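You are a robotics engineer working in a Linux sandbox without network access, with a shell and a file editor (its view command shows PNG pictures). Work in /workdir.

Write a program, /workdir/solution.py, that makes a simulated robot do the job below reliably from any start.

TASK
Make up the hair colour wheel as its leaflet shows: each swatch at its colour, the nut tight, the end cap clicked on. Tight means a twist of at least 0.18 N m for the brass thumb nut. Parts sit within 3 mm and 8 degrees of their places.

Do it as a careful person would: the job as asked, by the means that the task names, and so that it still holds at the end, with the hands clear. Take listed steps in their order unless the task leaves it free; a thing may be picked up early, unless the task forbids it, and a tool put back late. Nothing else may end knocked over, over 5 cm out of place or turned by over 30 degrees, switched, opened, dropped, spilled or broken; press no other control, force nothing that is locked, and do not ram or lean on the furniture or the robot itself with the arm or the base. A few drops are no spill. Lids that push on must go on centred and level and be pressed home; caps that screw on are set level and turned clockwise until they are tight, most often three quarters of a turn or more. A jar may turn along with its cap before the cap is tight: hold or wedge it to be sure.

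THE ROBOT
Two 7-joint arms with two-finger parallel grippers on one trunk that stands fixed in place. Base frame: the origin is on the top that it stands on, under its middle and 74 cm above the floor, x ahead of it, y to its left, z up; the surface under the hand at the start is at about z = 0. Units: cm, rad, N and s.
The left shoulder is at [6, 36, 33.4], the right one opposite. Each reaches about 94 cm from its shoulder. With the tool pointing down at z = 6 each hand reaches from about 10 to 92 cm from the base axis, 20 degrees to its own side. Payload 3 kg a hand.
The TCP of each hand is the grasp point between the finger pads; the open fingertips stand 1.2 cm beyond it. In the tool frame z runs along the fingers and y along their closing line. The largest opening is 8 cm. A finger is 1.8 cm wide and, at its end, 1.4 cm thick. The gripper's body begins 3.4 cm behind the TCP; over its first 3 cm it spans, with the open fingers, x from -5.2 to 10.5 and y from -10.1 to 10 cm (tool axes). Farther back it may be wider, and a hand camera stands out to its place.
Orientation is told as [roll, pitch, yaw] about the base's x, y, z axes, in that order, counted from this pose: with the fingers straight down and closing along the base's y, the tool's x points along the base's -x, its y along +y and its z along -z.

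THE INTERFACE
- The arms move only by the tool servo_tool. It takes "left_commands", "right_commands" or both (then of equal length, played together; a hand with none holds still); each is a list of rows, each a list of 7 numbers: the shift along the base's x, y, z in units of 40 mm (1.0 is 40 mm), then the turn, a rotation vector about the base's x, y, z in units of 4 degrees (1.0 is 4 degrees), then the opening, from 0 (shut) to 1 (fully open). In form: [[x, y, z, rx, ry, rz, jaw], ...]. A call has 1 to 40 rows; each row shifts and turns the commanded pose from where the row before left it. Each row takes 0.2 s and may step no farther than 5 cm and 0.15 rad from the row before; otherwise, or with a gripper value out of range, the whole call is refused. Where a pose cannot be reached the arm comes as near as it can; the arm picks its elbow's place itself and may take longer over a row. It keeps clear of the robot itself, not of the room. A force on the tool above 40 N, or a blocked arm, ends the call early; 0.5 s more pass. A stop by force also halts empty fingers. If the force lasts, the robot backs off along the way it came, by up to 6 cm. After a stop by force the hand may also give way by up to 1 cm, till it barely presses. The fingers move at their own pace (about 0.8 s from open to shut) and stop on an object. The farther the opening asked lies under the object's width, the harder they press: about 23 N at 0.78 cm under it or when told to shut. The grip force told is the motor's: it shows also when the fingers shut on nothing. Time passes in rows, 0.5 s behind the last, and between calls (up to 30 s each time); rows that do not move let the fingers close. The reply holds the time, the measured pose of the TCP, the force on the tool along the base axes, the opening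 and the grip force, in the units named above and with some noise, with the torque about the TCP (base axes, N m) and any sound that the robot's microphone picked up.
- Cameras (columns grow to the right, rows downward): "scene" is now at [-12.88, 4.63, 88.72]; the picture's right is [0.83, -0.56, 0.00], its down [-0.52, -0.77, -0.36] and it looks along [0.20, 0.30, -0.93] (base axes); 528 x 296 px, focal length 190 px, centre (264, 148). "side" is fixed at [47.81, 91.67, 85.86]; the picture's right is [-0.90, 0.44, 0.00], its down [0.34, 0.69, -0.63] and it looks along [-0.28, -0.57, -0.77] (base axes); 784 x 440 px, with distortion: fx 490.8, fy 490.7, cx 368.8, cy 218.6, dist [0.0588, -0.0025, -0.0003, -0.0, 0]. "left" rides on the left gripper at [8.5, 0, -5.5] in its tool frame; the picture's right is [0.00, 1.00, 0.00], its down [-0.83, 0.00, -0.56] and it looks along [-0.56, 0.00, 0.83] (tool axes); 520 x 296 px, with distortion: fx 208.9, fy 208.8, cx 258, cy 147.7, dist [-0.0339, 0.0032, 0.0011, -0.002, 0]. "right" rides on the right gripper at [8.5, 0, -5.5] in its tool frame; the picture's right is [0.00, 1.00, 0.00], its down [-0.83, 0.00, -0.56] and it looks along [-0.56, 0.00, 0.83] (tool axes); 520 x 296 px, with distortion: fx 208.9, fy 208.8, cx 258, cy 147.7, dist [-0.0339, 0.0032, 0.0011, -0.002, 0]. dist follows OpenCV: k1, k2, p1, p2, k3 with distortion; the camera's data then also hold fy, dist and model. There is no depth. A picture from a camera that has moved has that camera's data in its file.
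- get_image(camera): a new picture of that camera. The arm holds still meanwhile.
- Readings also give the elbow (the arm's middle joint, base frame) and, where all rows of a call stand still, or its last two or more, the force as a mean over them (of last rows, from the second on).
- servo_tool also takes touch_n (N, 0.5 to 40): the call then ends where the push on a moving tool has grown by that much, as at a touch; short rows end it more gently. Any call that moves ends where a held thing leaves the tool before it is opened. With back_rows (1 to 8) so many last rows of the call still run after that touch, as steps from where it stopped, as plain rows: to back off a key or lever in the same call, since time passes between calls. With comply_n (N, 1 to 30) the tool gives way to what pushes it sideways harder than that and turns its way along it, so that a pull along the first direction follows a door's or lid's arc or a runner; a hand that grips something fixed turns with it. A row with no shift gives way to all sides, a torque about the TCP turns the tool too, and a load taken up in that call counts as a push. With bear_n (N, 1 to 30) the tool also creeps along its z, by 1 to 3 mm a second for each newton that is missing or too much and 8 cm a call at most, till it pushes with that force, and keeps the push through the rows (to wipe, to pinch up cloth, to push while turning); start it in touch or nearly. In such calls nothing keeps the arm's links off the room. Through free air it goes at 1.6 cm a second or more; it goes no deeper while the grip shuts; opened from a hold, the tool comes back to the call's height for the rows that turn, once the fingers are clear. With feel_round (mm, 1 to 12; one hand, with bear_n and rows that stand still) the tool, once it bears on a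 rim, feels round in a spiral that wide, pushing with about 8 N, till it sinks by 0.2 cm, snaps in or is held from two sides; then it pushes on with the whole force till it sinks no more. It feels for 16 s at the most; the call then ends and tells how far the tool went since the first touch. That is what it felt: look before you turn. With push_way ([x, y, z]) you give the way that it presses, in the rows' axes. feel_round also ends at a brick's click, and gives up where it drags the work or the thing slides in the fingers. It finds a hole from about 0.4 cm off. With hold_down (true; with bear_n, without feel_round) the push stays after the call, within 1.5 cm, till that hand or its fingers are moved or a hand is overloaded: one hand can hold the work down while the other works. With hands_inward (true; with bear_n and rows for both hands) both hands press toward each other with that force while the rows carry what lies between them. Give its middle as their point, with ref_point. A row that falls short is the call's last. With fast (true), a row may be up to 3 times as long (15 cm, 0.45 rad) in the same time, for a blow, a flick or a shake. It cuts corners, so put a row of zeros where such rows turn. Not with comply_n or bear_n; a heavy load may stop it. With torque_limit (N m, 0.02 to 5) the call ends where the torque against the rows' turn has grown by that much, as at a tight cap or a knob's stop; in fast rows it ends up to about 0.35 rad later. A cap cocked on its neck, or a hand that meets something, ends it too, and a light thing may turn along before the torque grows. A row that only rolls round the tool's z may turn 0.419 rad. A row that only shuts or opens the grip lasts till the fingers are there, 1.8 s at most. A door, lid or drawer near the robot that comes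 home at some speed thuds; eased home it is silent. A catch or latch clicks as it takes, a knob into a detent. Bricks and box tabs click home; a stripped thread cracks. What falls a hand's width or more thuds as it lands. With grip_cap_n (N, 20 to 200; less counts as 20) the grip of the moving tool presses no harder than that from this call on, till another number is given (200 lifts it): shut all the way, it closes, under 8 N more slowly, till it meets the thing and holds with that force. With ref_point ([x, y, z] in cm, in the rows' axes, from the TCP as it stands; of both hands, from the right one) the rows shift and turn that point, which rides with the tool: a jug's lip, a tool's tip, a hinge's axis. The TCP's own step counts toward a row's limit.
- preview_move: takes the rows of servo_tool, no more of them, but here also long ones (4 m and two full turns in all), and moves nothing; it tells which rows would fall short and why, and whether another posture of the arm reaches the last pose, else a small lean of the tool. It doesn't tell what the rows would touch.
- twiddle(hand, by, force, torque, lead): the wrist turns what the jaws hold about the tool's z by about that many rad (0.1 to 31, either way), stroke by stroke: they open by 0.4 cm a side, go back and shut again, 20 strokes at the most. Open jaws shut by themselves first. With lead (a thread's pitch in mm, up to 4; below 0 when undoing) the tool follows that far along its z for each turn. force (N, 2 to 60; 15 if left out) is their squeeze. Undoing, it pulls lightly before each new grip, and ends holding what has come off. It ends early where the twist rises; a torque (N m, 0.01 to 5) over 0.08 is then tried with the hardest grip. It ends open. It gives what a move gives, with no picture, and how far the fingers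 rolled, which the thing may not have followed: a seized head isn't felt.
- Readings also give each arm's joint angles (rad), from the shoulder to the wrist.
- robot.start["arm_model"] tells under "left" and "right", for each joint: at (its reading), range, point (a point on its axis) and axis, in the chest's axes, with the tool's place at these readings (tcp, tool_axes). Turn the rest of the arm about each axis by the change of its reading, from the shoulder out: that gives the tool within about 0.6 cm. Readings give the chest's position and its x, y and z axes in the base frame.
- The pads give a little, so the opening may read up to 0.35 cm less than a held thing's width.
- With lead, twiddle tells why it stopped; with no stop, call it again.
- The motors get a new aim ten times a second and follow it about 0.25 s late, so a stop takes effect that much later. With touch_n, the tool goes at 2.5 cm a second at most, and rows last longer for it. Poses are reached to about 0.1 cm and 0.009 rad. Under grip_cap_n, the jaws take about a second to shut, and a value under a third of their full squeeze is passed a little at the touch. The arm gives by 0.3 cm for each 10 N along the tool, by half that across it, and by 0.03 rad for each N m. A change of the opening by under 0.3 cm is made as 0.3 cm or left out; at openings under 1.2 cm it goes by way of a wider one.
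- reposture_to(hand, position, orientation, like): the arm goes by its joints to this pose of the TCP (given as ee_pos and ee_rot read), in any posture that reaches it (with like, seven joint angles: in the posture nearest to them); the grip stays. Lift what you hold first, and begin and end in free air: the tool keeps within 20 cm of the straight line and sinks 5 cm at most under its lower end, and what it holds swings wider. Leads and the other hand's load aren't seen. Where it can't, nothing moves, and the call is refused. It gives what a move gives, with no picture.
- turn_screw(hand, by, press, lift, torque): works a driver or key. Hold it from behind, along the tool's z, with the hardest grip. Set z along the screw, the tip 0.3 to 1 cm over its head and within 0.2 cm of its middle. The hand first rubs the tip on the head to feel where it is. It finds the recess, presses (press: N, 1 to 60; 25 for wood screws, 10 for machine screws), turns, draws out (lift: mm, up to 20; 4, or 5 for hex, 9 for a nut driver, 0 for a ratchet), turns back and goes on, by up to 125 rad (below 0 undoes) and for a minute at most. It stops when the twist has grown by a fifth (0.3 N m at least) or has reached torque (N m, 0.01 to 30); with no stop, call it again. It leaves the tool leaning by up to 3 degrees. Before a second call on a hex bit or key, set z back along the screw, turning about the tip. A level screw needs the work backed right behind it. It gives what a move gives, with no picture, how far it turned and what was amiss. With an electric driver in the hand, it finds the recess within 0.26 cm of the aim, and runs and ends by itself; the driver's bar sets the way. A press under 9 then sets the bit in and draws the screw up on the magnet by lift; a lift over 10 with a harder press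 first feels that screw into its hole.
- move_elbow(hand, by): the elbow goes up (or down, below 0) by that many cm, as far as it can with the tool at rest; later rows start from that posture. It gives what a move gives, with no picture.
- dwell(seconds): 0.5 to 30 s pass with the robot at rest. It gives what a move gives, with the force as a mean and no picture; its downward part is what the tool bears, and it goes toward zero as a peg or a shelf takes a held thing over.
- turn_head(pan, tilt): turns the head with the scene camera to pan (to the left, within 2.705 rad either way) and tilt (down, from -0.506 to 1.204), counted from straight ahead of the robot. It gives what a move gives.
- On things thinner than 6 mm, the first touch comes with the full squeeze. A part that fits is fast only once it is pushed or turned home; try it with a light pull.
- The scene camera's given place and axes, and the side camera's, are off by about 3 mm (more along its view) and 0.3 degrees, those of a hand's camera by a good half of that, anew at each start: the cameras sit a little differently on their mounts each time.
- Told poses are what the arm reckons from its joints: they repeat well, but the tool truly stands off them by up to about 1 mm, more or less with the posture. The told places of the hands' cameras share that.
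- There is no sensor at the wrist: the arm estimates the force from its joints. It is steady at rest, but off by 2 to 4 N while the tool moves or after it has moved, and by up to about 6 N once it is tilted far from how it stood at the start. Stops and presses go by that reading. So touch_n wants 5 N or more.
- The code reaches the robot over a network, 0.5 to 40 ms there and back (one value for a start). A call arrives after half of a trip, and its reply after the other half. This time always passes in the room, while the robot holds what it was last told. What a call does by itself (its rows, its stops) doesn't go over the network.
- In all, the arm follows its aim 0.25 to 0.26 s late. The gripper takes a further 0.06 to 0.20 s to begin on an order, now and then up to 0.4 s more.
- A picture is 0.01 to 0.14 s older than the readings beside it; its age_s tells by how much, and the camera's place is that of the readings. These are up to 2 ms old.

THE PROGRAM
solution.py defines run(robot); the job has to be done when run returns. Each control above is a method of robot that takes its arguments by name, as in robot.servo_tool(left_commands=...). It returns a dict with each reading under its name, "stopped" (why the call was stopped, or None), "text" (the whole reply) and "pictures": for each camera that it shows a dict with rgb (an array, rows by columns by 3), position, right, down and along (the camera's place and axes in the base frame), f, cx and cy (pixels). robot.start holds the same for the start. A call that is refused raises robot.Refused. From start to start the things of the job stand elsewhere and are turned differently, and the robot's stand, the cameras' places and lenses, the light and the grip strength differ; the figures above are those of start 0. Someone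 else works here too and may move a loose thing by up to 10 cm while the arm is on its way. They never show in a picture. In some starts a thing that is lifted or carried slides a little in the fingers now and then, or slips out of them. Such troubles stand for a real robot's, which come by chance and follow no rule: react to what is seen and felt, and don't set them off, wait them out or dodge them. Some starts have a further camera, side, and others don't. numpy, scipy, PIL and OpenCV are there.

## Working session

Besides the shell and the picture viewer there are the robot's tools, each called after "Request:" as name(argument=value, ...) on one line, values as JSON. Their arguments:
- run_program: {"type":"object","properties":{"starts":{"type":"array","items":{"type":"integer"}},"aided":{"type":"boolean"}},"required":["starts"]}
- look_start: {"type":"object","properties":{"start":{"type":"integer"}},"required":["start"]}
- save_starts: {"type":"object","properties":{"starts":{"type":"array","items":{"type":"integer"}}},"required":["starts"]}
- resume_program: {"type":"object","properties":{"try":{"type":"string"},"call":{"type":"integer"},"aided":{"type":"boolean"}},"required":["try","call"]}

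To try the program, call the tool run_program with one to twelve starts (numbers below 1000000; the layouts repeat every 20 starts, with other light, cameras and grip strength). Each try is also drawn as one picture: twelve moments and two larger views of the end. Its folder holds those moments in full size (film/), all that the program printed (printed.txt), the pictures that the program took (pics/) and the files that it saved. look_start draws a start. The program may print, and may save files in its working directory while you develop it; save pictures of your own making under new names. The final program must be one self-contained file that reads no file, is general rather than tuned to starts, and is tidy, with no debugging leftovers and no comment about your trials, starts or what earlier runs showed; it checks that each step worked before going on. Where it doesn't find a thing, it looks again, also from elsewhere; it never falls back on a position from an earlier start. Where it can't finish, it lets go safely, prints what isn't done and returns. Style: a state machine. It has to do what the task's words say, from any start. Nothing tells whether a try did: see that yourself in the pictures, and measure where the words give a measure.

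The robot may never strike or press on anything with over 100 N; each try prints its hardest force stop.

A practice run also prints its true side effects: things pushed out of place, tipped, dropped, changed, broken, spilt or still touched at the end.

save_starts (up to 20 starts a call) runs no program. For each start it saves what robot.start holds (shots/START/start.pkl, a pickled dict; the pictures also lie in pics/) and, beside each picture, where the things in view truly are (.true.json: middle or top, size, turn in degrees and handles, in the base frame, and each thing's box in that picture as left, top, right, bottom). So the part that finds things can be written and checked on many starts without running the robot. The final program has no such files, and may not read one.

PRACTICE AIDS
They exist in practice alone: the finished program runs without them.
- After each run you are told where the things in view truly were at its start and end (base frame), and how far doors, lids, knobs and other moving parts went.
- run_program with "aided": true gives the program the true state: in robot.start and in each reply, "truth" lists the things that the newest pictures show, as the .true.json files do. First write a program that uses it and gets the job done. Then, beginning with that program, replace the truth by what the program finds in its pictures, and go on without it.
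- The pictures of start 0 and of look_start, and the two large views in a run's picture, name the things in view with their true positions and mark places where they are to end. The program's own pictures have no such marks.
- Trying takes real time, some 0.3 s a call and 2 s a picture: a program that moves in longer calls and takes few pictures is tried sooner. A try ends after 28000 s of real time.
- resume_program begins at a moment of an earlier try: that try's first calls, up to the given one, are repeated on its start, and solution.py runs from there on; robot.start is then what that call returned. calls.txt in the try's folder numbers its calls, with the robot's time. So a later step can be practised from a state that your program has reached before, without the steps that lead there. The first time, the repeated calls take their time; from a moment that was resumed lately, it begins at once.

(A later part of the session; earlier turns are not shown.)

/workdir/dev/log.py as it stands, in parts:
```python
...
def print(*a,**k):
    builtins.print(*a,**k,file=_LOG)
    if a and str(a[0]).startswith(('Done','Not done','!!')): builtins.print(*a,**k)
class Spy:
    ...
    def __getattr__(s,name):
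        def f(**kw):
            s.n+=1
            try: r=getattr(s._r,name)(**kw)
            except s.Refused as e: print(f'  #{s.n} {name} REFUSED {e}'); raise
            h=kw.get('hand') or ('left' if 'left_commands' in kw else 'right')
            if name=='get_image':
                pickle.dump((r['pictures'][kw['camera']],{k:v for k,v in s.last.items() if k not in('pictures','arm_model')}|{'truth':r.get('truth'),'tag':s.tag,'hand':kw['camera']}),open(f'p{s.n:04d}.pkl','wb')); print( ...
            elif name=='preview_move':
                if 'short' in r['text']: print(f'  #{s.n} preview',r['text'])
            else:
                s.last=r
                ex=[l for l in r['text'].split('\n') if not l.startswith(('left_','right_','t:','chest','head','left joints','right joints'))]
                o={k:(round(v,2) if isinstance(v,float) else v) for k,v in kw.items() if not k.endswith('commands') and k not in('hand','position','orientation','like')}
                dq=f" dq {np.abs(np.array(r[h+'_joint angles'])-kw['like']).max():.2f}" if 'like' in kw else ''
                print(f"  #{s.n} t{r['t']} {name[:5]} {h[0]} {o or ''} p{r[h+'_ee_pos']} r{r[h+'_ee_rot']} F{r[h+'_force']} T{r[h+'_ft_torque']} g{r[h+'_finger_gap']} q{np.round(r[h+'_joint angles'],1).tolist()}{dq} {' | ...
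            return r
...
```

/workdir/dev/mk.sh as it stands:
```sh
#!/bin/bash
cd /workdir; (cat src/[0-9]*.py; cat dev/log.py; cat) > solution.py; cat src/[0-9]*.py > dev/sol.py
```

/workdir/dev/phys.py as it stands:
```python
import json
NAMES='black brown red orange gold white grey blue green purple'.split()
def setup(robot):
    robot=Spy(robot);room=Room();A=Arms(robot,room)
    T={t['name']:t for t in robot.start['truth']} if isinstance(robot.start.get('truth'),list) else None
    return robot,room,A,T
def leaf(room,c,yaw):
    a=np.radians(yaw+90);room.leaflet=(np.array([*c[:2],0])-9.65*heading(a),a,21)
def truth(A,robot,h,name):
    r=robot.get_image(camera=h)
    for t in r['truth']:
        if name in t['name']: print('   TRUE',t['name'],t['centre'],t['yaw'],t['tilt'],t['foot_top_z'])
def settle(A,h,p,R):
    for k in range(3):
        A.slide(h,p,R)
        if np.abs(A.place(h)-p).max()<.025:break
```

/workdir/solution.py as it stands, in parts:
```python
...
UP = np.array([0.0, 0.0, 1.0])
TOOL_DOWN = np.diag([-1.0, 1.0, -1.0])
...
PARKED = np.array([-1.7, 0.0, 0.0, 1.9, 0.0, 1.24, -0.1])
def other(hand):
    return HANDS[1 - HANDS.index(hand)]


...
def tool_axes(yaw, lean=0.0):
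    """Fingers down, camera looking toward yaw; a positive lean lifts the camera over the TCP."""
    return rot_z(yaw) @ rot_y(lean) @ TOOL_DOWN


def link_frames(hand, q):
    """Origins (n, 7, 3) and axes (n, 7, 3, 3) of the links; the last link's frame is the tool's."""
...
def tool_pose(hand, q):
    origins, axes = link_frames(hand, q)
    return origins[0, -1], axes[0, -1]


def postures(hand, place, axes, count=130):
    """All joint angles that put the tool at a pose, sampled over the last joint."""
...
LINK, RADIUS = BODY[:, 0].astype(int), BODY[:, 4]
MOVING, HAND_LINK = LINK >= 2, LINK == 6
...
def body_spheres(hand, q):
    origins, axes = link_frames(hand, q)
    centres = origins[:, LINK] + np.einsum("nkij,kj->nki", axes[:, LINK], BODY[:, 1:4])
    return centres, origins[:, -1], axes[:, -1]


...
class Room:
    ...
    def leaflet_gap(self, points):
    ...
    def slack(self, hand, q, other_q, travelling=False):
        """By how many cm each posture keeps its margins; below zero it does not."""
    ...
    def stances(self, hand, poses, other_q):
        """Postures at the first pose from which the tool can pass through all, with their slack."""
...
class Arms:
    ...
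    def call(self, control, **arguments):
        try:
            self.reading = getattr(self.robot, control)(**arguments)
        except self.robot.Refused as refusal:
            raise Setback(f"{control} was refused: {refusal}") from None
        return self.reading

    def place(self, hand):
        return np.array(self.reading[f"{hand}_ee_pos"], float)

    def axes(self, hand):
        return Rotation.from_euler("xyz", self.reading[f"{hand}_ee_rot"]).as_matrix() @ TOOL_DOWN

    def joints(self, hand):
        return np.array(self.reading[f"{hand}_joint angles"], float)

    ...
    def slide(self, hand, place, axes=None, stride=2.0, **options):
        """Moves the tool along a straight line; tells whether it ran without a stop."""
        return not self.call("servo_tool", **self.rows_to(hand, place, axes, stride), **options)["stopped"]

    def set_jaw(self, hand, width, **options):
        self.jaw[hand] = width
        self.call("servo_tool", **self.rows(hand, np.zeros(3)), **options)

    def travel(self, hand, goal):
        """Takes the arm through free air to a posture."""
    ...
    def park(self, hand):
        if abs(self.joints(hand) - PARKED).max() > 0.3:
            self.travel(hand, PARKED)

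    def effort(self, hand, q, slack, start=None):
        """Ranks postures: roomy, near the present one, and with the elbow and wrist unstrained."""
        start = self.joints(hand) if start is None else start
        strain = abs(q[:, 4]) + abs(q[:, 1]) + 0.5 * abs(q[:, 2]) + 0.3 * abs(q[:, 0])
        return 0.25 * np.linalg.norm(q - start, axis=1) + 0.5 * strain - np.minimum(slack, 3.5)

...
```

View /workdir/dev/a.png

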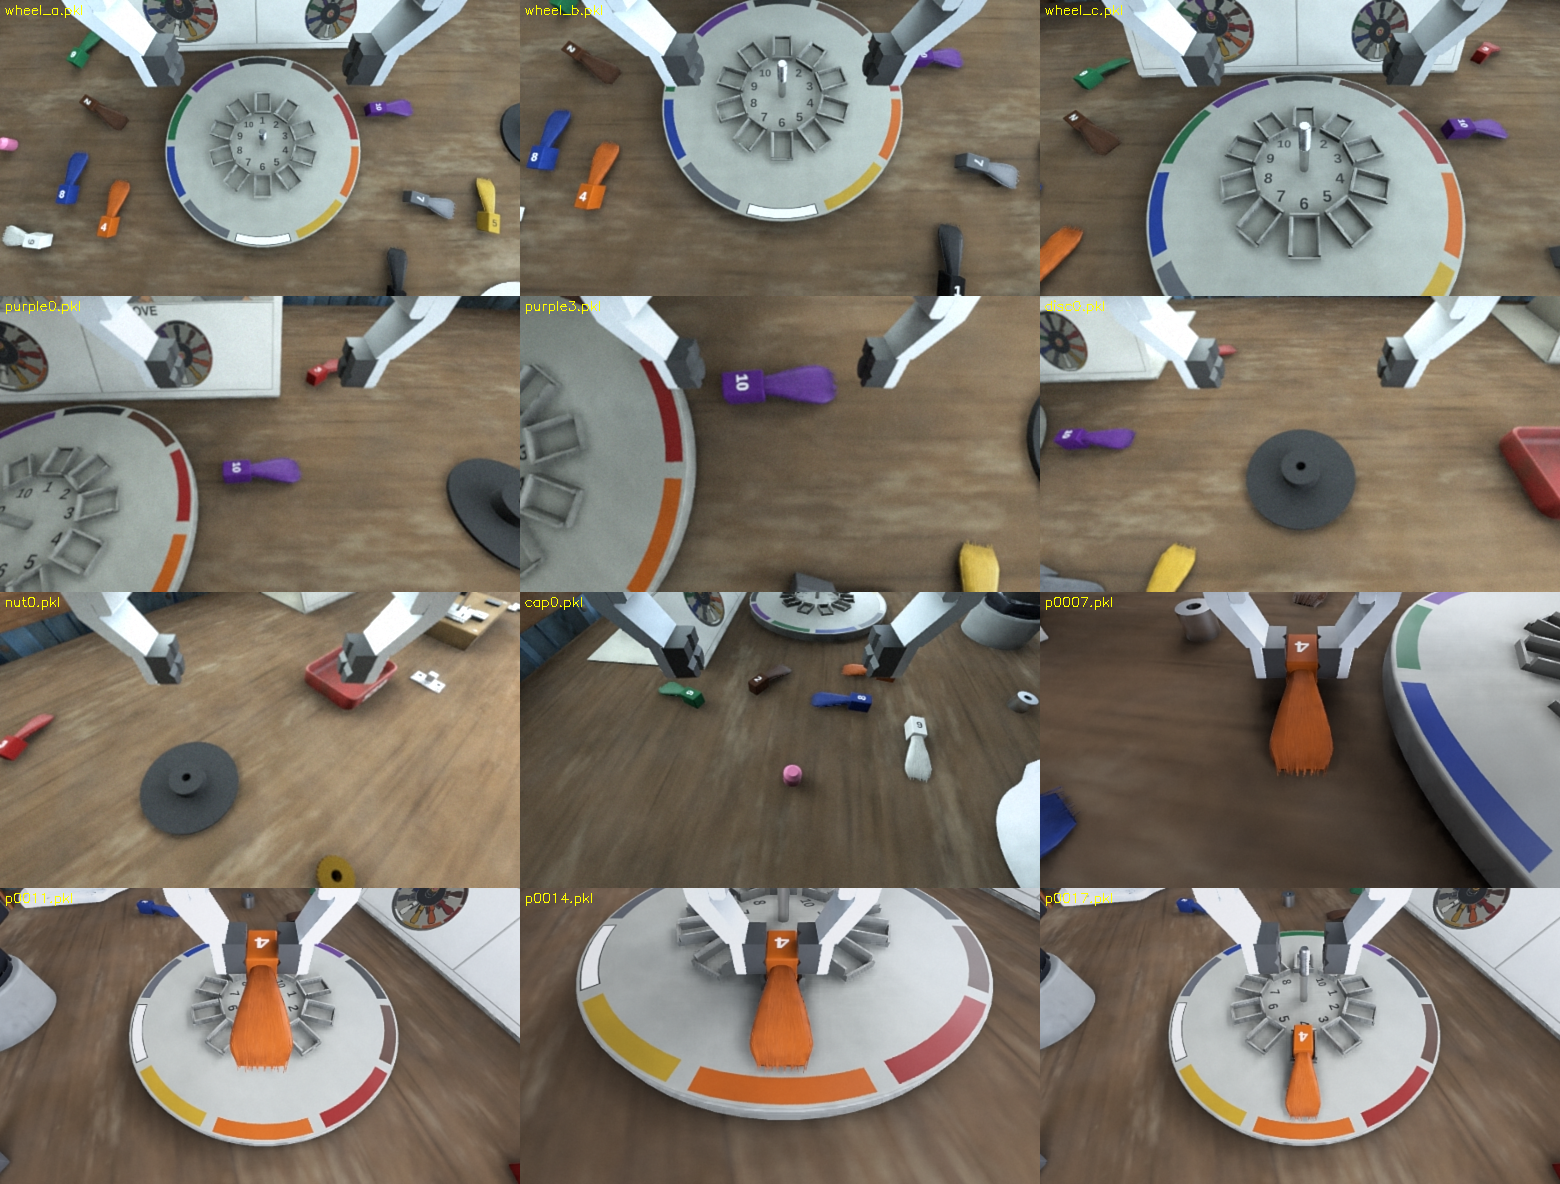

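```bash
cd /workdir; (cat dev/phys.py; cat <<'E'
def run(robot):
    robot,room,A,T=setup(robot)
    W=T['colour wheel base'];c=np.array([*W['centre'][:2],0]);room.post=c;L=T['wheel leaflet'];leaf(room,L['centre'],L['yaw'])
    A.park('right');A.park('left')
    def go_any(h,p,up):
        best=None
        for yaw in np.radians(np.arange(-180,180,20)):
            R=tool_axes(yaw);q,s=room.stances(h,[(p+up*UP,R),(p,R)],A.joints(other(h)))
            if len(q):
                e=A.effort(h,q,s);k=np.argmin(e)
                if best is None or e[k]<best[0]: best=(e[k],q[k],R)
        A.travel(h,best[1]);return best[2]
    def pick(h,name,z,w):
        p=np.array([*T[name]['centre'][:2],z]);R=go_any(h,p,7);A.set_jaw(h,w);robot.get_image(camera=h);A.slide(h,p,R,touch_n=8);A.set_jaw(h,0);robot.get_image(camera=h);A.slide(h,p+9*UP,R)
    h='left'
    pick(h,'spacer sleeve',1.9,4.5);R=go_any(h,c+4*UP,8);A.slide(h,c+8*UP,R);A.slide(h,c+3.5*UP,R,touch_n=6);A.set_jaw(h,3.5);A.slide(h,c+13*UP,R);truth(A,robot,h,'sleeve');A.park(h)
    h='right'
    pick(h,'clamp disc',1.75,5.5);R=go_any(h,c+5*UP,8);robot.get_image(camera=h);A.slide(h,c+9.5*UP,R);robot.get_image(camera=h);A.slide(h,c+4.7*UP,R,touch_n=6,stride=.5);A.set_jaw(h,4.5);A.slide(h,c+13*UP,R);truth(A,robot,h,'disc')
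    pick(h,'brass thumb nut',1.4,5);R=go_any(h,c+6*UP,7);robot.get_image(camera=h);A.slide(h,c+9.2*UP,R);robot.get_image(camera=h);A.slide(h,c+6*UP,R,touch_n=6,stride=.2);truth(A,robot,h,'nut')
    for k in range(3):
        r=A.call('twiddle',hand=h,by=6.0,force=15,torque=0.25,lead=1.25);truth(A,robot,h,'nut');truth(A,robot,h,'base')
E
) | dev/mk.sh; python3 -c "import ast;ast.parse(open('/workdir/solution.py').read())"
```

```text
(no output)
```

Request:
run_program(starts=[10], aided=true)

```text
start 10: the program crashed; ended at 10 s after 4 calls; force stops 0; side effects: none; picture: runs/011_start10/film.png
truly, at the start (base frame, cm): colour wheel base middle [31.0, -4.5, 3.6], turned -90.0 degrees; black hair swatch middle [14.1, -20.9, 0.8], turned -102.0 degrees; brown hair swatch middle [35.8, 18.1, 0.8], turned 148.0 degrees; red hair swatch middle [51.0, -31.2, 0.8], turned -139.0 degrees; orange hair swatch middle [22.6, 14.9, 0.8], turned -98.0 degrees; gold hair swatch middle [22.8, -34.1, 0.8], turned -103.0 degrees; white hair swatch middle [18.6, 26.7, 0.8], turned -5.0 degrees; grey hair swatch middle [23.1, -26.4, 0.8], turned 163.0 degrees; blue hair swatch middle [26.5, 21.2, 0.8], turned -94.0 degrees; green hair swatch middle [46.6, 22.8, 0.8], turned -111.0 degrees; purple hair swatch middle [36.2, -22.5, 0.8], turned -175.0 degrees; spacer sleeve middle [4.0, 18.0, 0.8], turned -152.0 degrees; clamp disc middle [32.5, -43.9, 0.8], turned -101.0 degrees; brass thumb nut middle [17.8, -48.7, 0.7], turned -161.0 degrees; pink end cap middle [31.1, 31.9, 0.9], turned -165.0 degrees; wheel leaflet middle [55.5, -3.5, 13.3], turned -89.0 degrees
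truly, at the end (base frame, cm): colour wheel base middle [31.0, -4.5, 3.6], turned -90.0 degrees; black hair swatch middle [14.1, -20.9, 0.8], turned -102.0 degrees; brown hair swatch middle [35.8, 18.1, 0.8], turned 148.0 degrees; red hair swatch middle [51.0, -31.2, 0.8], turned -139.0 degrees; orange hair swatch middle [22.6, 14.9, 0.8], turned -98.0 degrees; gold hair swatch middle [22.8, -34.1, 0.8], turned -103.0 degrees; white hair swatch middle [18.6, 26.7, 0.8], turned -5.0 degrees; grey hair swatch middle [23.1, -26.4, 0.8], turned 163.0 degrees; blue hair swatch middle [26.5, 21.2, 0.8], turned -94.0 degrees; green hair swatch middle [46.6, 22.8, 0.8], turned -111.0 degrees; purple hair swatch middle [36.2, -22.5, 0.8], turned -175.0 degrees; spacer sleeve middle [4.0, 18.0, 0.8], turned -152.0 degrees; clamp disc middle [32.5, -43.9, 0.8], turned -101.0 degrees; brass thumb nut middle [17.8, -48.7, 0.7], turned -161.0 degrees; pink end cap middle [31.1, 31.9, 0.9], turned -165.0 degrees
Traceback (most recent call last):
  File "solution.py", line 458, in run
    pick(h,'spacer sleeve',1.9,4.5);R=go_any(h,c+4*UP,8);A.slide(h,c+8*UP,R);A.slide(h,c+3.5*UP,R,touch_n=6);A.set_jaw(h,3.5);A.slide(h,c+13*UP,R);truth(A,robot,h,'sleeve');A.park(h)
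    ~~~~^^^^^^^^^^^^^^^^^^^^^^^^^^^
  File "solution.py", line 456, in pick
    p=np.array([*T[name]['centre'][:2],z]);R=go_any(h,p,7);A.set_jaw(h,w);robot.get_image(camera=h);A.slide(h,p,R,touch_n=8);A.set_jaw(h,0);robot.get_image(camera=h);A.slide(h,p+9*UP,R)
                                             ~~~~~~^^^^^^^
  File "solution.py", line 454, in go_any
    A.travel(h,best[1]);return best[2]
               ~~~~^^^
TypeError: 'NoneType' object is not subscriptable
```

Request:
run_program(starts=[8], aided=true)

```text
start 8: the program crashed; ended at 13 s after 6 calls; force stops 0; side effects: none; picture: runs/012_start8/film.png
truly, at the start (base frame, cm): colour wheel base middle [27.0, -7.5, 3.6], turned -89.0 degrees; black hair swatch middle [21.2, -24.8, 0.8], turned -97.0 degrees; brown hair swatch middle [39.7, 9.3, 0.8], turned 74.0 degrees; red hair swatch middle [42.5, -27.9, 0.8], turned -108.0 degrees; orange hair swatch middle [26.0, 9.1, 0.8], turned 97.0 degrees; gold hair swatch middle [23.9, -37.5, 0.8], turned -125.0 degrees; white hair swatch middle [31.1, 29.9, 0.8], turned -34.0 degrees; grey hair swatch middle [2.4, -14.0, 0.8], turned 47.0 degrees; blue hair swatch middle [17.0, 18.3, 0.8], turned -118.0 degrees; green hair swatch middle [46.6, 19.4, 0.8], turned 139.0 degrees; purple hair swatch middle [32.1, -30.6, 0.8], turned 141.0 degrees; spacer sleeve middle [31.7, 16.3, 0.8], turned -106.0 degrees; clamp disc middle [51.9, -41.4, 0.8], turned -118.0 degrees; brass thumb nut middle [31.1, -40.9, 0.7], turned -157.0 degrees; pink end cap middle [21.2, 32.4, 0.9], turned 60.0 degrees; wheel leaflet middle [59.5, -8.7, 13.3], turned -90.0 degrees
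truly, at the end (base frame, cm): colour wheel base middle [27.0, -7.5, 3.6], turned -89.0 degrees; black hair swatch middle [21.2, -24.8, 0.8], turned -97.0 degrees; brown hair swatch middle [39.7, 9.3, 0.8], turned 74.0 degrees; red hair swatch middle [42.5, -27.9, 0.8], turned -108.0 degrees; orange hair swatch middle [26.0, 9.1, 0.8], turned 97.0 degrees; gold hair swatch middle [23.9, -37.5, 0.8], turned -125.0 degrees; white hair swatch middle [31.1, 29.9, 0.8], turned -34.0 degrees; grey hair swatch middle [2.4, -14.0, 0.8], turned 47.0 degrees; blue hair swatch middle [17.0, 18.3, 0.8], turned -118.0 degrees; green hair swatch middle [46.6, 19.4, 0.8], turned 139.0 degrees; purple hair swatch middle [32.1, -30.6, 0.8], turned 141.0 degrees; spacer sleeve middle [31.7, 16.3, 0.8], turned -106.0 degrees; clamp disc middle [51.9, -41.4, 0.8], turned -118.0 degrees; brass thumb nut middle [31.1, -40.9, 0.7], turned -157.0 degrees; pink end cap middle [21.2, 32.4, 0.9], turned 60.0 degrees
Traceback (most recent call last):
  File "solution.py", line 458, in run
    pick(h,'spacer sleeve',1.9,4.5);R=go_any(h,c+4*UP,8);A.slide(h,c+8*UP,R);A.slide(h,c+3.5*UP,R,touch_n=6);A.set_jaw(h,3.5);A.slide(h,c+13*UP,R);truth(A,robot,h,'sleeve');A.park(h)
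    ~~~~^^^^^^^^^^^^^^^^^^^^^^^^^^^
  File "solution.py", line 456, in pick
    p=np.array([*T[name]['centre'][:2],z]);R=go_any(h,p,7);A.set_jaw(h,w);robot.get_image(camera=h);A.slide(h,p,R,touch_n=8);A.set_jaw(h,0);robot.get_image(camera=h);A.slide(h,p+9*UP,R)
                                             ~~~~~~^^^^^^^
  File "solution.py", line 454, in go_any
    A.travel(h,best[1]);return best[2]
    ~~~~~~~~^^^^^^^^^^^
  File "solution.py", line 364, in travel
    self.swing(hand, start, waypoint)
    ~~~~~~~~~~^^^^^^^^^^^^^^^^^^^^^^^
  File "solution.py", line 373, in swing
    self.swing(hand, (start + goal) / 2, goal)
    ~~~~~~~~~~^^^^^^^^^^^^^^^^^^^^^^^^^^^^^^^^
  File "solution.py", line 377, in swing
    reply = self.call("reposture_to", hand=hand, position=place.tolist(),
  File "solution.py", line 316, in call
    raise Setback(f"{control} was refused: {refusal}") from None
<run_path>.Setback: reposture_to was refused: it found no way there; nothing moved
```

```bash
cd /workdir; cat runs/012_start8/log.txt; cat runs/012_start8/calls.txt | cut -c1-400; grep -B1 -A1 REFUSED runs/010_start8/log.txt | cut -c1-260; grep -n reposture runs/010_start8/calls.txt | head -3 | cut -c1-500
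```

```text
  #1 t2.1 repos r  p[43.02,-69.55,36.87] r[0.016,0.005,-0.794] F[0.3,0.4,-0.2] T[-0.03,0.07,-0.09] g8.0 q[-0.8,-0.2,0.0,2.2,0.0,1.2,0.0] dq 0.04 
  #2 t4.4 repos r  p[-1.28,-91.61,39.68] r[-0.002,0.0,-1.602] F[0.6,0.0,1.3] T[-0.02,0.13,0.0] g8.0 q[-1.5,0.0,-0.2,1.9,-0.0,1.2,-0.1] dq 0.19 
  #3 t6.8 repos l  p[48.21,71.3,32.14] r[0.002,-0.003,0.796] F[1.7,-0.9,0.4] T[0.07,0.26,0.04] g8.0 q[-0.3,0.0,-0.4,2.1,0.0,1.0,0.1] dq 0.45 
  #4 t9.9 repos l  p[-1.29,91.62,39.72] r[0.0,0.0,1.595] F[0.2,-1.7,0.0] T[0.22,0.14,0.08] g8.0 q[-0.8,0.0,-0.9,1.9,0.0,1.2,-0.1] dq 0.90 
  #5 t13.0 repos l  p[40.7,66.76,14.4] r[0.031,0.333,-0.332] F[1.0,-1.3,0.6] T[-0.05,0.23,0.14] g8.0 q[-0.9,0.2,0.3,2.4,-0.5,0.8,-0.6] dq 0.05 
  #6 reposture_to REFUSED it found no way there; nothing moved
1 2.1 s reposture_to
2 4.4 s reposture_to
3 6.8 s reposture_to
4 9.9 s reposture_to
5 13.0 s reposture_to
  #21 t116.7 repos l  p[12.82,13.67,13.23] r[-0.003,-0.002,-0.174] F[0.4,-1.7,-1.7] T[0.18,0.15,-0.15] g8.0 q[-0.3,-0.2,1.4,2.7,-2.7,-0.5,-2.6] dq 0.02 
  #22 reposture_to REFUSED it found no way there; nothing moved
  #23 t122.3 repos l  p[24.76,20.41,12.75] r[-0.003,0.004,-2.559] F[1.6,0.1,0.5] T[-0.24,0.22,-0.1] g8.0 q[2.1,0.3,-1.6,2.7,-2.6,-0.5,0.6] dq 0.05 
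--
  #36 t195.8 repos l  p[37.01,-5.09,13.23] r[0.0,0.002,2.773] F[-0.5,-0.2,0.0] T[-0.15,0.14,-0.06] g8.0 q[-0.3,0.6,1.2,2.3,-0.8,0.8,-2.0] dq 0.01 
  #37 reposture_to REFUSED it found no way there; nothing moved
  #38 t199.5 repos l  p[38.8,16.88,10.37] r[0.002,0.004,-1.216] F[0.6,-1.5,1.6] T[0.08,0.21,0.02] g8.0 q[-1.8,-0.0,2.4,2.8,0.1,0.3,-0.7] dq 0.18 
--
  #69 t351.1 repos l  p[25.33,22.98,9.76] r[-0.001,-0.002,-0.272] F[-0.1,-2.6,-0.5] T[0.07,-0.02,0.11] g8.0 q[-1.7,-0.2,2.1,2.7,-2.7,-0.4,-3.3] dq 0.00 
  #70 reposture_to REFUSED it found no way there; nothing moved
  #71 t354.3 repos l  p[36.94,-9.79,12.01] r[0.0,0.0,1.679] F[1.0,-0.6,-0.1] T[0.04,0.08,0.05] g8.0 q[-0.2,0.9,1.2,2.1,-1.1,1.0,-2.9] dq 0.02 
  #72 reposture_to REFUSED it found no way there; nothing moved
  #73 t358.6 repos l  p[36.9,20.26,8.49] r[-0.004,-0.002,-0.321] F[0.5,-0.6,-0.1] T[0.04,0.04,-0.06] g8.0 q[-1.2,-0.3,1.8,2.8,0.9,0.4,-0.5] dq 0.01 
--
  #75 t373.2 repos l  p[21.32,17.39,11.63] r[-0.003,0.003,-2.962] F[1.5,-0.4,0.5] T[0.02,0.19,-0.04] g8.0 q[-0.9,-0.4,1.6,2.8,-2.4,-0.5,0.1] dq 0.04 
  #76 reposture_to REFUSED it found no way there; nothing moved
  #77 t379.3 repos l  p[32.79,10.57,11.9] r[0.003,0.0,2.737] F[1.1,-1.6,0.5] T[0.18,0.17,0.12] g8.0 q[2.1,-0.6,-1.6,2.7,-1.1,0.7,-2.1] dq 0.02 
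  #78 reposture_to REFUSED it found no way there; nothing moved
  #79 t382.4 repos l  p[37.43,-5.32,10.29] r[0.004,0.002,-2.105] F[-0.3,-0.1,0.9] T[0.0,-0.1,-0.03] g8.0 q[1.1,0.3,-0.2,2.3,0.1,0.5,-1.2] dq 0.01 grep: runs/010_start8/calls.txt: No such file or directory
```

```bash
cd /workdir; sed -i "s|except s.Refused as e: print(f'  #{s.n} {name} REFUSED {e}'); raise|except s.Refused as e: print(f'  #{s.n} {name} REFUSED {e}',{k:np.round(v,2).tolist() for k,v in kw.items() if k in('position','orientation','like')}); raise|" dev/log.py
(cat dev/phys.py; cat <<'E'
def run(robot):
    robot,room,A,T=setup(robot)
    W=T['colour wheel base'];c=np.array([*W['centre'][:2],0]);room.post=c;L=T['wheel leaflet'];leaf(room,L['centre'],L['yaw'])
    A.park('right');A.park('left')
    h='left'
    def best_any(h,p,up):
        best=None
        for yaw in np.radians(np.arange(-180,180,20)):
            R=tool_axes(yaw);q,s=room.stances(h,[(p+up*UP,R),(p,R)],A.joints(other(h)))
            if len(q):
                e=A.effort(h,q,s);k=np.argmin(e)
                if best is None or e[k]<best[0]: best=(e[k],q[k],R)
        return best[1:]
    def rep(p,R,q=None):
        try: A.call('reposture_to',hand=h,position=p.tolist(),orientation=Rotation.from_matrix(R@TOOL_DOWN).as_euler('xyz').tolist(),**({} if q is None else {'like':list(q)}));return True
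        except Setback: return False
    p=np.array([31.7,16.3,1.9]);q,R=best_any(h,p,7)
    try: A.travel(h,q)
    except Setback: pass
    print('slack',room.slack(h,np.linspace(A.joints(h),q,20),A.joints('right'),True).round(1))
    print('path',link_frames(h,np.linspace(A.joints(h),q,8))[0][:,-1].round(1).tolist())
    q0=A.joints(h);p0,R0=A.place(h),A.axes(h)
    for z,like in((8.9,None),(8.9,q),(10,q),(12,q),(16,q)):
        print('try',z,like is None)
        if rep(np.array([31.7,16.3,z]),R,like): rep(p0,R0,q0)
    print('table')
    rep(np.array([38,50,15.]),tool_axes(0))
    for z in (5,4,3,2.5,2,1.5):
        rep(np.array([38,50,z]),tool_axes(0));rep(np.array([38,50,15.]),tool_axes(0))
    print('leaflet')
    for x in (44,47,50,52,54):
        pp=np.array([x,0,10.]);print('gap',(room.leaflet_gap(body_spheres(h,postures(h,pp,tool_axes(0))[:1])[0][0][HAND_LINK])-RADIUS[HAND_LINK]).min())
        rep(np.array([38,0,14.]),tool_axes(0));rep(pp,tool_axes(0))
E
) | dev/mk.sh; python3 -c "import ast;ast.parse(open('/workdir/solution.py').read())"
```

```text
(no output)
```

Request:
run_program(starts=[8], aided=true)

```text
start 8: the program ran to its end; ended at 63 s after 36 calls; force stops 0; side effects: wheel leaflet is still touched; picture: runs/013_start8/film.png
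truly, at the start (base frame, cm): colour wheel base middle [27.0, -7.5, 3.6], turned -89.0 degrees; black hair swatch middle [21.2, -24.8, 0.8], turned -97.0 degrees; brown hair swatch middle [39.7, 9.3, 0.8], turned 74.0 degrees; red hair swatch middle [42.5, -27.9, 0.8], turned -108.0 degrees; orange hair swatch middle [26.0, 9.1, 0.8], turned 97.0 degrees; gold hair swatch middle [23.9, -37.5, 0.8], turned -125.0 degrees; white hair swatch middle [31.1, 29.9, 0.8], turned -34.0 degrees; grey hair swatch middle [2.4, -14.0, 0.8], turned 47.0 degrees; blue hair swatch middle [17.0, 18.3, 0.8], turned -118.0 degrees; green hair swatch middle [46.6, 19.4, 0.8], turned 139.0 degrees; purple hair swatch middle [32.1, -30.6, 0.8], turned 141.0 degrees; spacer sleeve middle [31.7, 16.3, 0.8], turned -106.0 degrees; clamp disc middle [51.9, -41.4, 0.8], turned -118.0 degrees; brass thumb nut middle [31.1, -40.9, 0.7], turned -157.0 degrees; pink end cap middle [21.2, 32.4, 0.9], turned 60.0 degrees; wheel leaflet middle [59.5, -8.7, 13.3], turned -90.0 degrees
truly, at the end (base frame, cm): colour wheel base middle [27.0, -7.5, 3.6], turned -89.0 degrees; black hair swatch middle [21.2, -24.8, 0.8], turned -97.0 degrees; brown hair swatch middle [39.7, 9.3, 0.8], turned 74.0 degrees; red hair swatch middle [42.5, -27.9, 0.8], turned -108.0 degrees; orange hair swatch middle [26.0, 9.1, 0.8], turned 97.0 degrees; gold hair swatch middle [23.9, -37.5, 0.8], turned -125.0 degrees; white hair swatch middle [31.1, 29.9, 0.8], turned -34.0 degrees; grey hair swatch middle [2.4, -14.0, 0.8], turned 47.0 degrees; blue hair swatch middle [17.0, 18.3, 0.8], turned -118.0 degrees; green hair swatch middle [46.6, 19.4, 0.8], turned 139.0 degrees; purple hair swatch middle [32.1,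 -30.6, 0.8], turned 141.0 degrees; spacer sleeve middle [31.7, 16.3, 0.8], turned -106.0 degrees; clamp disc middle [51.9, -41.4, 0.8], turned -118.0 degrees; brass thumb nut middle [31.1, -40.9, 0.7], turned -157.0 degrees; pink end cap middle [21.2, 32.4, 0.9], turned 60.0 degrees; wheel leaflet middle [60.6, -8.7, 13.3], turned -91.0 degrees
```

```bash
cd /workdir; cat runs/013*/log.txt | sed 's/ F\[[^]]*\] T\[[^]]*\] g8.0//' | tail -n +5
```

```text
  #5 t15.4 repos l  p[40.69,66.88,14.5] r[0.038,0.337,-0.325] q[-0.9,0.2,0.2,2.4,-0.5,0.8,-0.6] dq 0.06 
  #6 reposture_to REFUSED it found no way there; nothing moved {'position': [31.7, 16.3, 8.9], 'orientation': [0.0, -0.0, -2.44], 'like': [-1.1, 0.32, 1.5, 2.88, -0.96, 0.4, -1.13]}
slack [7.5 7.5 6.8 5.9 5.2 4.5 3.9 3.5 3.1 2.8 2.7 2.6 2.6 2.6 2.8 3.  3.2 3.6
 4.  3.8]
path [[40.7, 66.8, 14.5], [43.2, 59.5, 11.9], [44.6, 51.7, 9.9], [44.6, 43.7, 8.5], [43.2, 35.8, 7.7], [40.5, 28.4, 7.6], [36.6, 21.8, 8.1], [31.7, 16.3, 8.9]]
try 8.9 True
  #7 t18.1 repos l  p[31.67,16.38,8.88] r[0.004,0.002,-2.442] q[0.3,-0.0,0.4,3.0,0.1,0.2,-1.8] 
  #8 t21.4 repos l  p[40.76,66.82,14.55] r[0.036,0.34,-0.326] q[-0.9,0.2,0.2,2.4,-0.5,0.8,-0.6] dq 0.02 
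try 8.9 False
  #9 reposture_to REFUSED it found no way there; nothing moved {'position': [31.7, 16.3, 8.9], 'orientation': [0.0, 0.0, -2.44], 'like': [-1.1, 0.32, 1.5, 2.88, -0.96, 0.4, -1.13]}
try 10 False
  #10 reposture_to REFUSED it found no way there; nothing moved {'position': [31.7, 16.3, 10.0], 'orientation': [0.0, 0.0, -2.44], 'like': [-1.1, 0.32, 1.5, 2.88, -0.96, 0.4, -1.13]}
try 12 False
  #11 reposture_to REFUSED it found no way there; nothing moved {'position': [31.7, 16.3, 12.0], 'orientation': [0.0, 0.0, -2.44], 'like': [-1.1, 0.32, 1.5, 2.88, -0.96, 0.4, -1.13]}
try 16 False
  #12 t25.6 repos l  p[31.72,16.33,15.98] r[0.0,0.0,-2.44] q[-1.4,0.8,1.9,2.9,-1.0,0.9,-1.1] dq 0.49 
  #13 t29.0 repos l  p[40.67,66.94,14.56] r[0.039,0.335,-0.323] q[-0.9,0.2,0.2,2.4,-0.5,0.8,-0.6] dq 0.00 
table
  #14 t30.5 repos l  p[38.0,50.03,15.01] r[0.002,-0.002,-0.003] q[-0.4,-0.2,0.0,2.9,0.0,0.5,-0.4] 
  #15 t31.9 repos l  p[37.98,50.01,4.98] r[-0.005,0.0,0.004] q[-0.0,0.2,-0.3,2.8,0.5,0.1,-0.7] 
  #16 t33.3 repos l  p[37.97,50.04,15.04] r[0.0,-0.003,-0.003] q[-0.4,-0.2,0.0,2.9,0.0,0.5,-0.4] 
  #17 t34.8 repos l  p[38.03,50.05,3.98] r[-0.005,0.001,-0.002] q[-0.0,0.2,-0.3,2.8,0.6,0.1,-0.9] 
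  #18 t36.4 repos l  p[37.96,50.03,14.96] r[-0.002,-0.003,0.004] q[-0.5,-0.2,0.1,2.9,0.1,0.5,-0.5] 
  #19 t38.0 repos l  p[38.02,50.01,3.02] r[0.0,0.002,-0.004] q[-0.0,0.3,-0.2,2.8,0.7,0.1,-0.9] 
  #20 t39.7 repos l  p[37.94,49.98,15.0] r[0.002,0.002,0.002] q[-0.6,-0.2,0.2,2.9,0.1,0.5,-0.5] 
  #21 t41.3 repos l  p[38.07,49.97,2.5] r[-0.004,-0.003,-0.002] q[-0.1,0.3,-0.2,2.8,0.8,0.1,-1.0] 
  #22 t43.0 repos l  p[37.99,49.98,15.01] r[-0.003,0.0,-0.002] q[-0.6,-0.2,0.2,2.9,0.1,0.5,-0.5] 
  #23 t44.6 repos l  p[38.01,49.95,2.02] r[-0.002,0.002,0.0] q[-0.1,0.3,-0.1,2.8,0.8,0.1,-1.0] 
  #24 t46.3 repos l  p[37.99,50.05,14.97] r[-0.002,0.0,-0.002] q[-0.7,-0.2,0.3,2.9,0.2,0.5,-0.5] 
  #25 t48.0 repos l  p[38.03,50.05,1.54] r[0.002,0.001,0.002] q[-0.2,0.3,-0.1,2.8,0.7,0.0,-1.0] 
  #26 t49.6 repos l  p[37.94,50.01,15.0] r[0.002,-0.002,-0.003] q[-0.7,-0.2,0.3,2.9,0.2,0.5,-0.5] 
leaflet
gap 9.057431482736307
  #27 t52.6 repos l  p[37.99,-0.06,14.02] r[0.002,0.003,-0.002] q[0.6,0.1,0.2,2.5,-0.1,0.5,0.9] 
  #28 t53.6 repos l  p[43.96,0.01,9.97] r[0.002,0.007,-0.002] q[0.7,0.3,0.0,2.3,-0.0,0.5,0.8] 
gap 6.63241093841547
  #29 t54.6 repos l  p[37.94,-0.04,14.05] r[-0.004,-0.003,0.0] q[0.8,0.1,0.1,2.5,-0.0,0.5,0.9] 
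  #30 t55.7 repos l  p[46.99,-0.03,9.98] r[0.0,0.009,-0.004] q[0.9,0.4,-0.2,2.2,0.1,0.5,0.6] 
gap 4.207390394094633
  #31 t56.8 repos l  p[37.98,0.01,14.04] r[-0.002,0.002,-0.002] q[1.0,0.1,-0.1,2.5,0.0,0.5,0.8] 
  #32 t58.0 repos l  p[50.07,0.02,10.08] r[-0.002,0.002,-0.002] q[0.8,0.4,-0.1,2.1,0.1,0.6,0.6] 
gap 2.5907100312140776
  #33 t59.2 repos l  p[37.95,-0.03,14.01] r[-0.004,-0.004,-0.002] q[1.0,0.1,-0.1,2.5,0.0,0.5,0.8] 
  #34 t60.7 repos l  p[52.05,0.01,10.0] r[-0.002,0.0,-0.002] q[0.8,0.5,-0.1,2.1,0.1,0.6,0.6] 
gap 0.9740296683335079
  #35 t62.0 repos l  p[37.99,-0.03,13.99] r[-0.004,-0.003,-0.002] q[1.0,0.1,-0.1,2.5,0.0,0.5,0.8] 
  #36 t63.4 repos l  p[53.99,-0.03,10.03] r[-0.002,-0.003,0.003] q[0.8,0.5,-0.1,2.0,0.1,0.6,0.6] 
```

```bash
cd /workdir; (cat dev/phys.py; cat <<'E'
def run(robot):
    robot,room,A,T=setup(robot)
    W=T['colour wheel base'];c=np.array([*W['centre'][:2],0]);room.post=c;L=T['wheel leaflet'];leaf(room,L['centre'],L['yaw'])
    h='left'
    def rep(q,like=True):
        p,R=tool_pose(h,q)
        try: A.call('reposture_to',hand=h,position=p.tolist(),orientation=Rotation.from_matrix(R@TOOL_DOWN).as_euler('xyz').tolist(),**({'like':list(q)} if like else {}));return True
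        except Setback: return False
    q0=A.joints(h);q=np.array([-1.1,0.32,1.5,2.88,-0.96,0.4,-1.13])
    print('in steps')
    for s in np.linspace(q0,q,7)[1:]: rep(s)
    print('back');rep(q0)
    print('other postures at same pose')
    p,R=tool_pose(h,q);Q=postures(h,p,R,60);s=room.slack(h,Q,PARKED);Q=Q[s>0];s=s[s>0]
    d=np.linalg.norm(Q-q0,axis=1)
    for k in np.argsort(d)[:14]:
        print('  slack',s[k].round(1),room.slack(h,np.linspace(q0,Q[k],30),PARKED).min().round(1),Q[k].round(2))
        if rep(Q[k]): rep(q0)
E
) | dev/mk.sh; python3 -c "import ast;ast.parse(open('/workdir/solution.py').read())"
```

```text
(no output)
```

Request:
resume_program(try="013_start8", call=5, aided=true)

```text
start 8: the program crashed; ended at 15 s after 0 calls; force stops 0; side effects: none; picture: runs/014_start8/film.png
truly, at the start (base frame, cm): colour wheel base middle [27.0, -7.5, 3.6], turned -89.0 degrees; black hair swatch middle [21.2, -24.8, 0.8], turned -97.0 degrees; brown hair swatch middle [39.7, 9.3, 0.8], turned 74.0 degrees; red hair swatch middle [42.5, -27.9, 0.8], turned -108.0 degrees; orange hair swatch middle [26.0, 9.1, 0.8], turned 97.0 degrees; gold hair swatch middle [23.9, -37.5, 0.8], turned -125.0 degrees; white hair swatch middle [31.1, 29.9, 0.8], turned -34.0 degrees; grey hair swatch middle [2.4, -14.0, 0.8], turned 47.0 degrees; blue hair swatch middle [17.0, 18.3, 0.8], turned -118.0 degrees; green hair swatch middle [46.6, 19.4, 0.8], turned 139.0 degrees; purple hair swatch middle [32.1, -30.6, 0.8], turned 141.0 degrees; spacer sleeve middle [31.7, 16.3, 0.8], turned -106.0 degrees; clamp disc middle [51.9, -41.4, 0.8], turned -118.0 degrees; brass thumb nut middle [31.1, -40.9, 0.7], turned -157.0 degrees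; pink end cap middle [21.2, 32.4, 0.9], turned 60.0 degrees; wheel leaflet middle [59.5, -8.7, 13.3], turned -90.0 degrees
truly, at the end (base frame, cm): colour wheel base middle [27.0, -7.5, 3.6], turned -89.0 degrees; black hair swatch middle [21.2, -24.8, 0.8], turned -97.0 degrees; brown hair swatch middle [39.7, 9.3, 0.8], turned 74.0 degrees; red hair swatch middle [42.5, -27.9, 0.8], turned -108.0 degrees; orange hair swatch middle [26.0, 9.1, 0.8], turned 97.0 degrees; gold hair swatch middle [23.9, -37.5, 0.8], turned -125.0 degrees; white hair swatch middle [31.1, 29.9, 0.8], turned -34.0 degrees; grey hair swatch middle [2.4, -14.0, 0.8], turned 47.0 degrees; blue hair swatch middle [17.0, 18.3, 0.8], turned -118.0 degrees; green hair swatch middle [46.6, 19.4, 0.8], turned 139.0 degrees; purple hair swatch middle [32.1, -30.6, 0.8], turned 141.0 degrees; spacer sleeve middle [31.7, 16.3, 0.8], turned -106.0 degrees; clamp disc middle [51.9, -41.4, 0.8], turned -118.0 degrees; brass thumb nut middle [31.1, -40.9, 0.7], turned -157.0 degrees; pink end cap middle [21.2, 32.4, 0.9], turned 60.0 degrees
Traceback (most recent call last):
  File "solution.py", line 445, in run
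    W=T['colour wheel base'];c=np.array([*W['centre'][:2],0]);room.post=c;L=T['wheel leaflet'];leaf(room,L['centre'],L['yaw'])
                                                                            ~^^^^^^^^^^^^^^^^^
KeyError: 'wheel leaflet'
```

```bash
cd /workdir; cat runs/014*/log.txt | sed 's/ F\[[^]]*\] T\[[^]]*\] g8.0//' | grep -v 'p\[40\.[67]'
```

```text
(no output)
```

```bash
cd /workdir; python3 - <<'E'
s=open('solution.py').read()
s=s.replace("W=T['colour wheel base'];c=np.array([*W['centre'][:2],0]);room.post=c;L=T['wheel leaflet'];leaf(room,L['centre'],L['yaw'])","leaf(room,[59.5,-8.7],-90)")
open('solution.py','w').write(s)
E
```

```text
(no output)
```

Request:
resume_program(try="013_start8", call=5)

```text
start 8: the program ran to its end; ended at 90 s after 32 calls; force stops 0; side effects: none; picture: runs/015_start8/film.png
truly, at the start (base frame, cm): colour wheel base middle [27.0, -7.5, 3.6], turned -89.0 degrees; black hair swatch middle [21.2, -24.8, 0.8], turned -97.0 degrees; brown hair swatch middle [39.7, 9.3, 0.8], turned 74.0 degrees; red hair swatch middle [42.5, -27.9, 0.8], turned -108.0 degrees; orange hair swatch middle [26.0, 9.1, 0.8], turned 97.0 degrees; gold hair swatch middle [23.9, -37.5, 0.8], turned -125.0 degrees; white hair swatch middle [31.1, 29.9, 0.8], turned -34.0 degrees; grey hair swatch middle [2.4, -14.0, 0.8], turned 47.0 degrees; blue hair swatch middle [17.0, 18.3, 0.8], turned -118.0 degrees; green hair swatch middle [46.6, 19.4, 0.8], turned 139.0 degrees; purple hair swatch middle [32.1, -30.6, 0.8], turned 141.0 degrees; spacer sleeve middle [31.7, 16.3, 0.8], turned -106.0 degrees; clamp disc middle [51.9, -41.4, 0.8], turned -118.0 degrees; brass thumb nut middle [31.1, -40.9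, 0.7], turned -157.0 degrees; pink end cap middle [21.2, 32.4, 0.9], turned 60.0 degrees; wheel leaflet middle [59.5, -8.7, 13.3], turned -90.0 degrees
truly, at the end (base frame, cm): colour wheel base middle [27.0, -7.5, 3.6], turned -89.0 degrees; black hair swatch middle [21.2, -24.8, 0.8], turned -97.0 degrees; brown hair swatch middle [39.7, 9.3, 0.8], turned 74.0 degrees; red hair swatch middle [42.5, -27.9, 0.8], turned -108.0 degrees; orange hair swatch middle [26.0, 9.1, 0.8], turned 97.0 degrees; gold hair swatch middle [23.9, -37.5, 0.8], turned -125.0 degrees; white hair swatch middle [31.1, 29.9, 0.8], turned -34.0 degrees; grey hair swatch middle [2.4, -14.0, 0.8], turned 47.0 degrees; blue hair swatch middle [17.0, 18.3, 0.8], turned -118.0 degrees; green hair swatch middle [46.6, 19.4, 0.8], turned 139.0 degrees; purple hair swatch middle [32.1, -30.6, 0.8], turned 141.0 degrees; spacer sleeve middle [31.7, 16.3, 0.8], turned -106.0 degrees; clamp disc middle [51.9, -41.4, 0.8], turned -118.0 degrees; brass thumb nut middle [31.1, -40.9, 0.7], turned -157.0 degrees; pink end cap middle [21.2, 32.4, 0.9], turned 60.0 degrees
```

```bash
cd /workdir; cat runs/015*/log.txt | sed 's/ F\[[^]]*\] T\[[^]]*\] g8.0//' | grep -v 'p\[40\.[67]' | sed "s/it found no way.*//"
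```

```text
in steps
  #1 t16.4 repos l  p[43.54,58.23,11.61] r[-0.035,0.332,-0.696] q[-0.9,0.2,0.4,2.5,-0.6,0.8,-0.7] dq 0.01 
  #2 t17.4 repos l  p[44.7,49.01,9.43] r[-0.091,0.279,-1.049] q[-0.9,0.2,0.6,2.6,-0.6,0.7,-0.8] dq 0.02 
  #3 t18.4 repos l  p[44.04,39.82,8.12] r[-0.119,0.211,-1.407] q[-1.0,0.2,0.8,2.6,-0.7,0.6,-0.9] dq 0.04 
  #4 t19.5 repos l  p[41.57,30.9,7.73] r[-0.108,0.131,-1.756] q[-1.0,0.2,1.1,2.7,-0.8,0.5,-1.0] dq 0.03 
  #5 t20.6 repos l  p[37.46,22.96,7.95] r[-0.073,0.059,-2.101] q[-1.1,0.3,1.3,2.8,-0.9,0.5,-1.1] dq 0.02 
  #6 reposture_to REFUSED 
back
other postures at same pose
  slack 4.5 4.5 [-1.11  0.45  1.48  2.86 -1.12  0.51 -1.03]
  #8 reposture_to REFUSED 
  slack 3.9 3.9 [-1.1   0.33  1.5   2.88 -0.97  0.4  -1.12]
  #9 reposture_to REFUSED 
  slack 3.5 3.5 [-1.11  0.24  1.54  2.9  -0.83  0.34 -1.22]
  #10 t26.6 repos l  p[31.8,16.29,8.86] r[0.0,0.003,-2.449] q[-1.1,0.3,1.5,2.9,-0.9,0.3,-1.2] dq 0.03 
  slack 5.0 5.0 [-1.14  0.66  1.47  2.84 -1.29  0.69 -0.93]
  #12 reposture_to REFUSED 
  slack 3.0 3.0 [-1.13  0.18  1.6   2.91 -0.69  0.3  -1.32]
  #13 t32.3 repos l  p[31.86,16.32,8.92] r[-0.004,0.005,-2.447] q[-1.1,0.2,1.6,2.9,-0.7,0.3,-1.3] dq 0.05 
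  slack 2.7 2.7 [-1.19  0.13  1.69  2.93 -0.55  0.27 -1.42]
  #15 t38.3 repos l  p[31.83,16.33,8.9] r[-0.002,0.003,-2.444] q[-1.2,0.1,1.7,2.9,-0.5,0.3,-1.4] dq 0.00 
  slack 2.1 2.1 [-0.21 -0.05  0.91  2.95  0.16  0.23 -1.9 ]
  #17 t43.7 repos l  p[31.84,16.32,8.88] r[-0.004,0.009,-2.448] q[-0.2,-0.1,0.9,3.0,0.1,0.2,-1.9] dq 0.02 
  slack 2.1 2.1 [ 0.4  -0.03  0.26  2.95  0.02  0.22 -1.8 ]
  #19 t49.7 repos l  p[31.88,16.28,8.89] r[-0.002,0.007,-2.445] q[0.1,-0.0,0.5,3.0,0.0,0.2,-1.8] dq 0.27 
  slack 2.4 2.4 [-1.29  0.09  1.82  2.94 -0.41  0.25 -1.51]
  #21 t56.0 repos l  p[31.86,16.39,8.91] r[-0.005,0.004,-2.447] q[-1.2,0.1,1.8,2.9,-0.5,0.3,-1.5] dq 0.06 
  slack 2.2 2.2 [-0.47 -0.08  1.22  2.95  0.3   0.23 -2.  ]
  #23 t61.6 repos l  p[31.84,16.39,8.89] r[-0.003,0.005,-2.449] q[-0.4,-0.1,1.1,2.9,0.2,0.2,-2.0] dq 0.11 
  slack 2.5 2.5 [-0.61 -0.11  1.39  2.94  0.44  0.25 -2.09]
  #25 t67.6 repos l  p[31.83,16.24,8.9] r[-0.002,0.009,-2.449] q[-0.6,-0.1,1.3,2.9,0.4,0.2,-2.0] dq 0.09 
  slack 2.2 2.2 [-1.48  0.06  2.06  2.95 -0.27  0.23 -1.61]
  #27 t74.4 repos l  p[31.78,16.32,8.87] r[-0.002,0.007,-2.451] q[-1.4,0.1,2.0,2.9,-0.3,0.2,-1.6] dq 0.09 
  slack 2.1 2.1 [-0.68 -0.15  1.5   2.93  0.58  0.27 -2.19]
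  #29 t80.7 repos l  p[31.8,16.32,8.87] r[0.0,0.005,-2.448] q[-0.6,-0.1,1.4,2.9,0.5,0.3,-2.1] dq 0.09 
  slack 1.1 1.1 [-0.72 -0.2   1.57  2.91  0.72  0.3  -2.29]
  #31 t86.3 repos l  p[31.81,16.38,8.9] r[0.0,0.009,-2.447] q[-0.7,-0.2,1.5,2.9,0.6,0.3,-2.2] dq 0.09 
```

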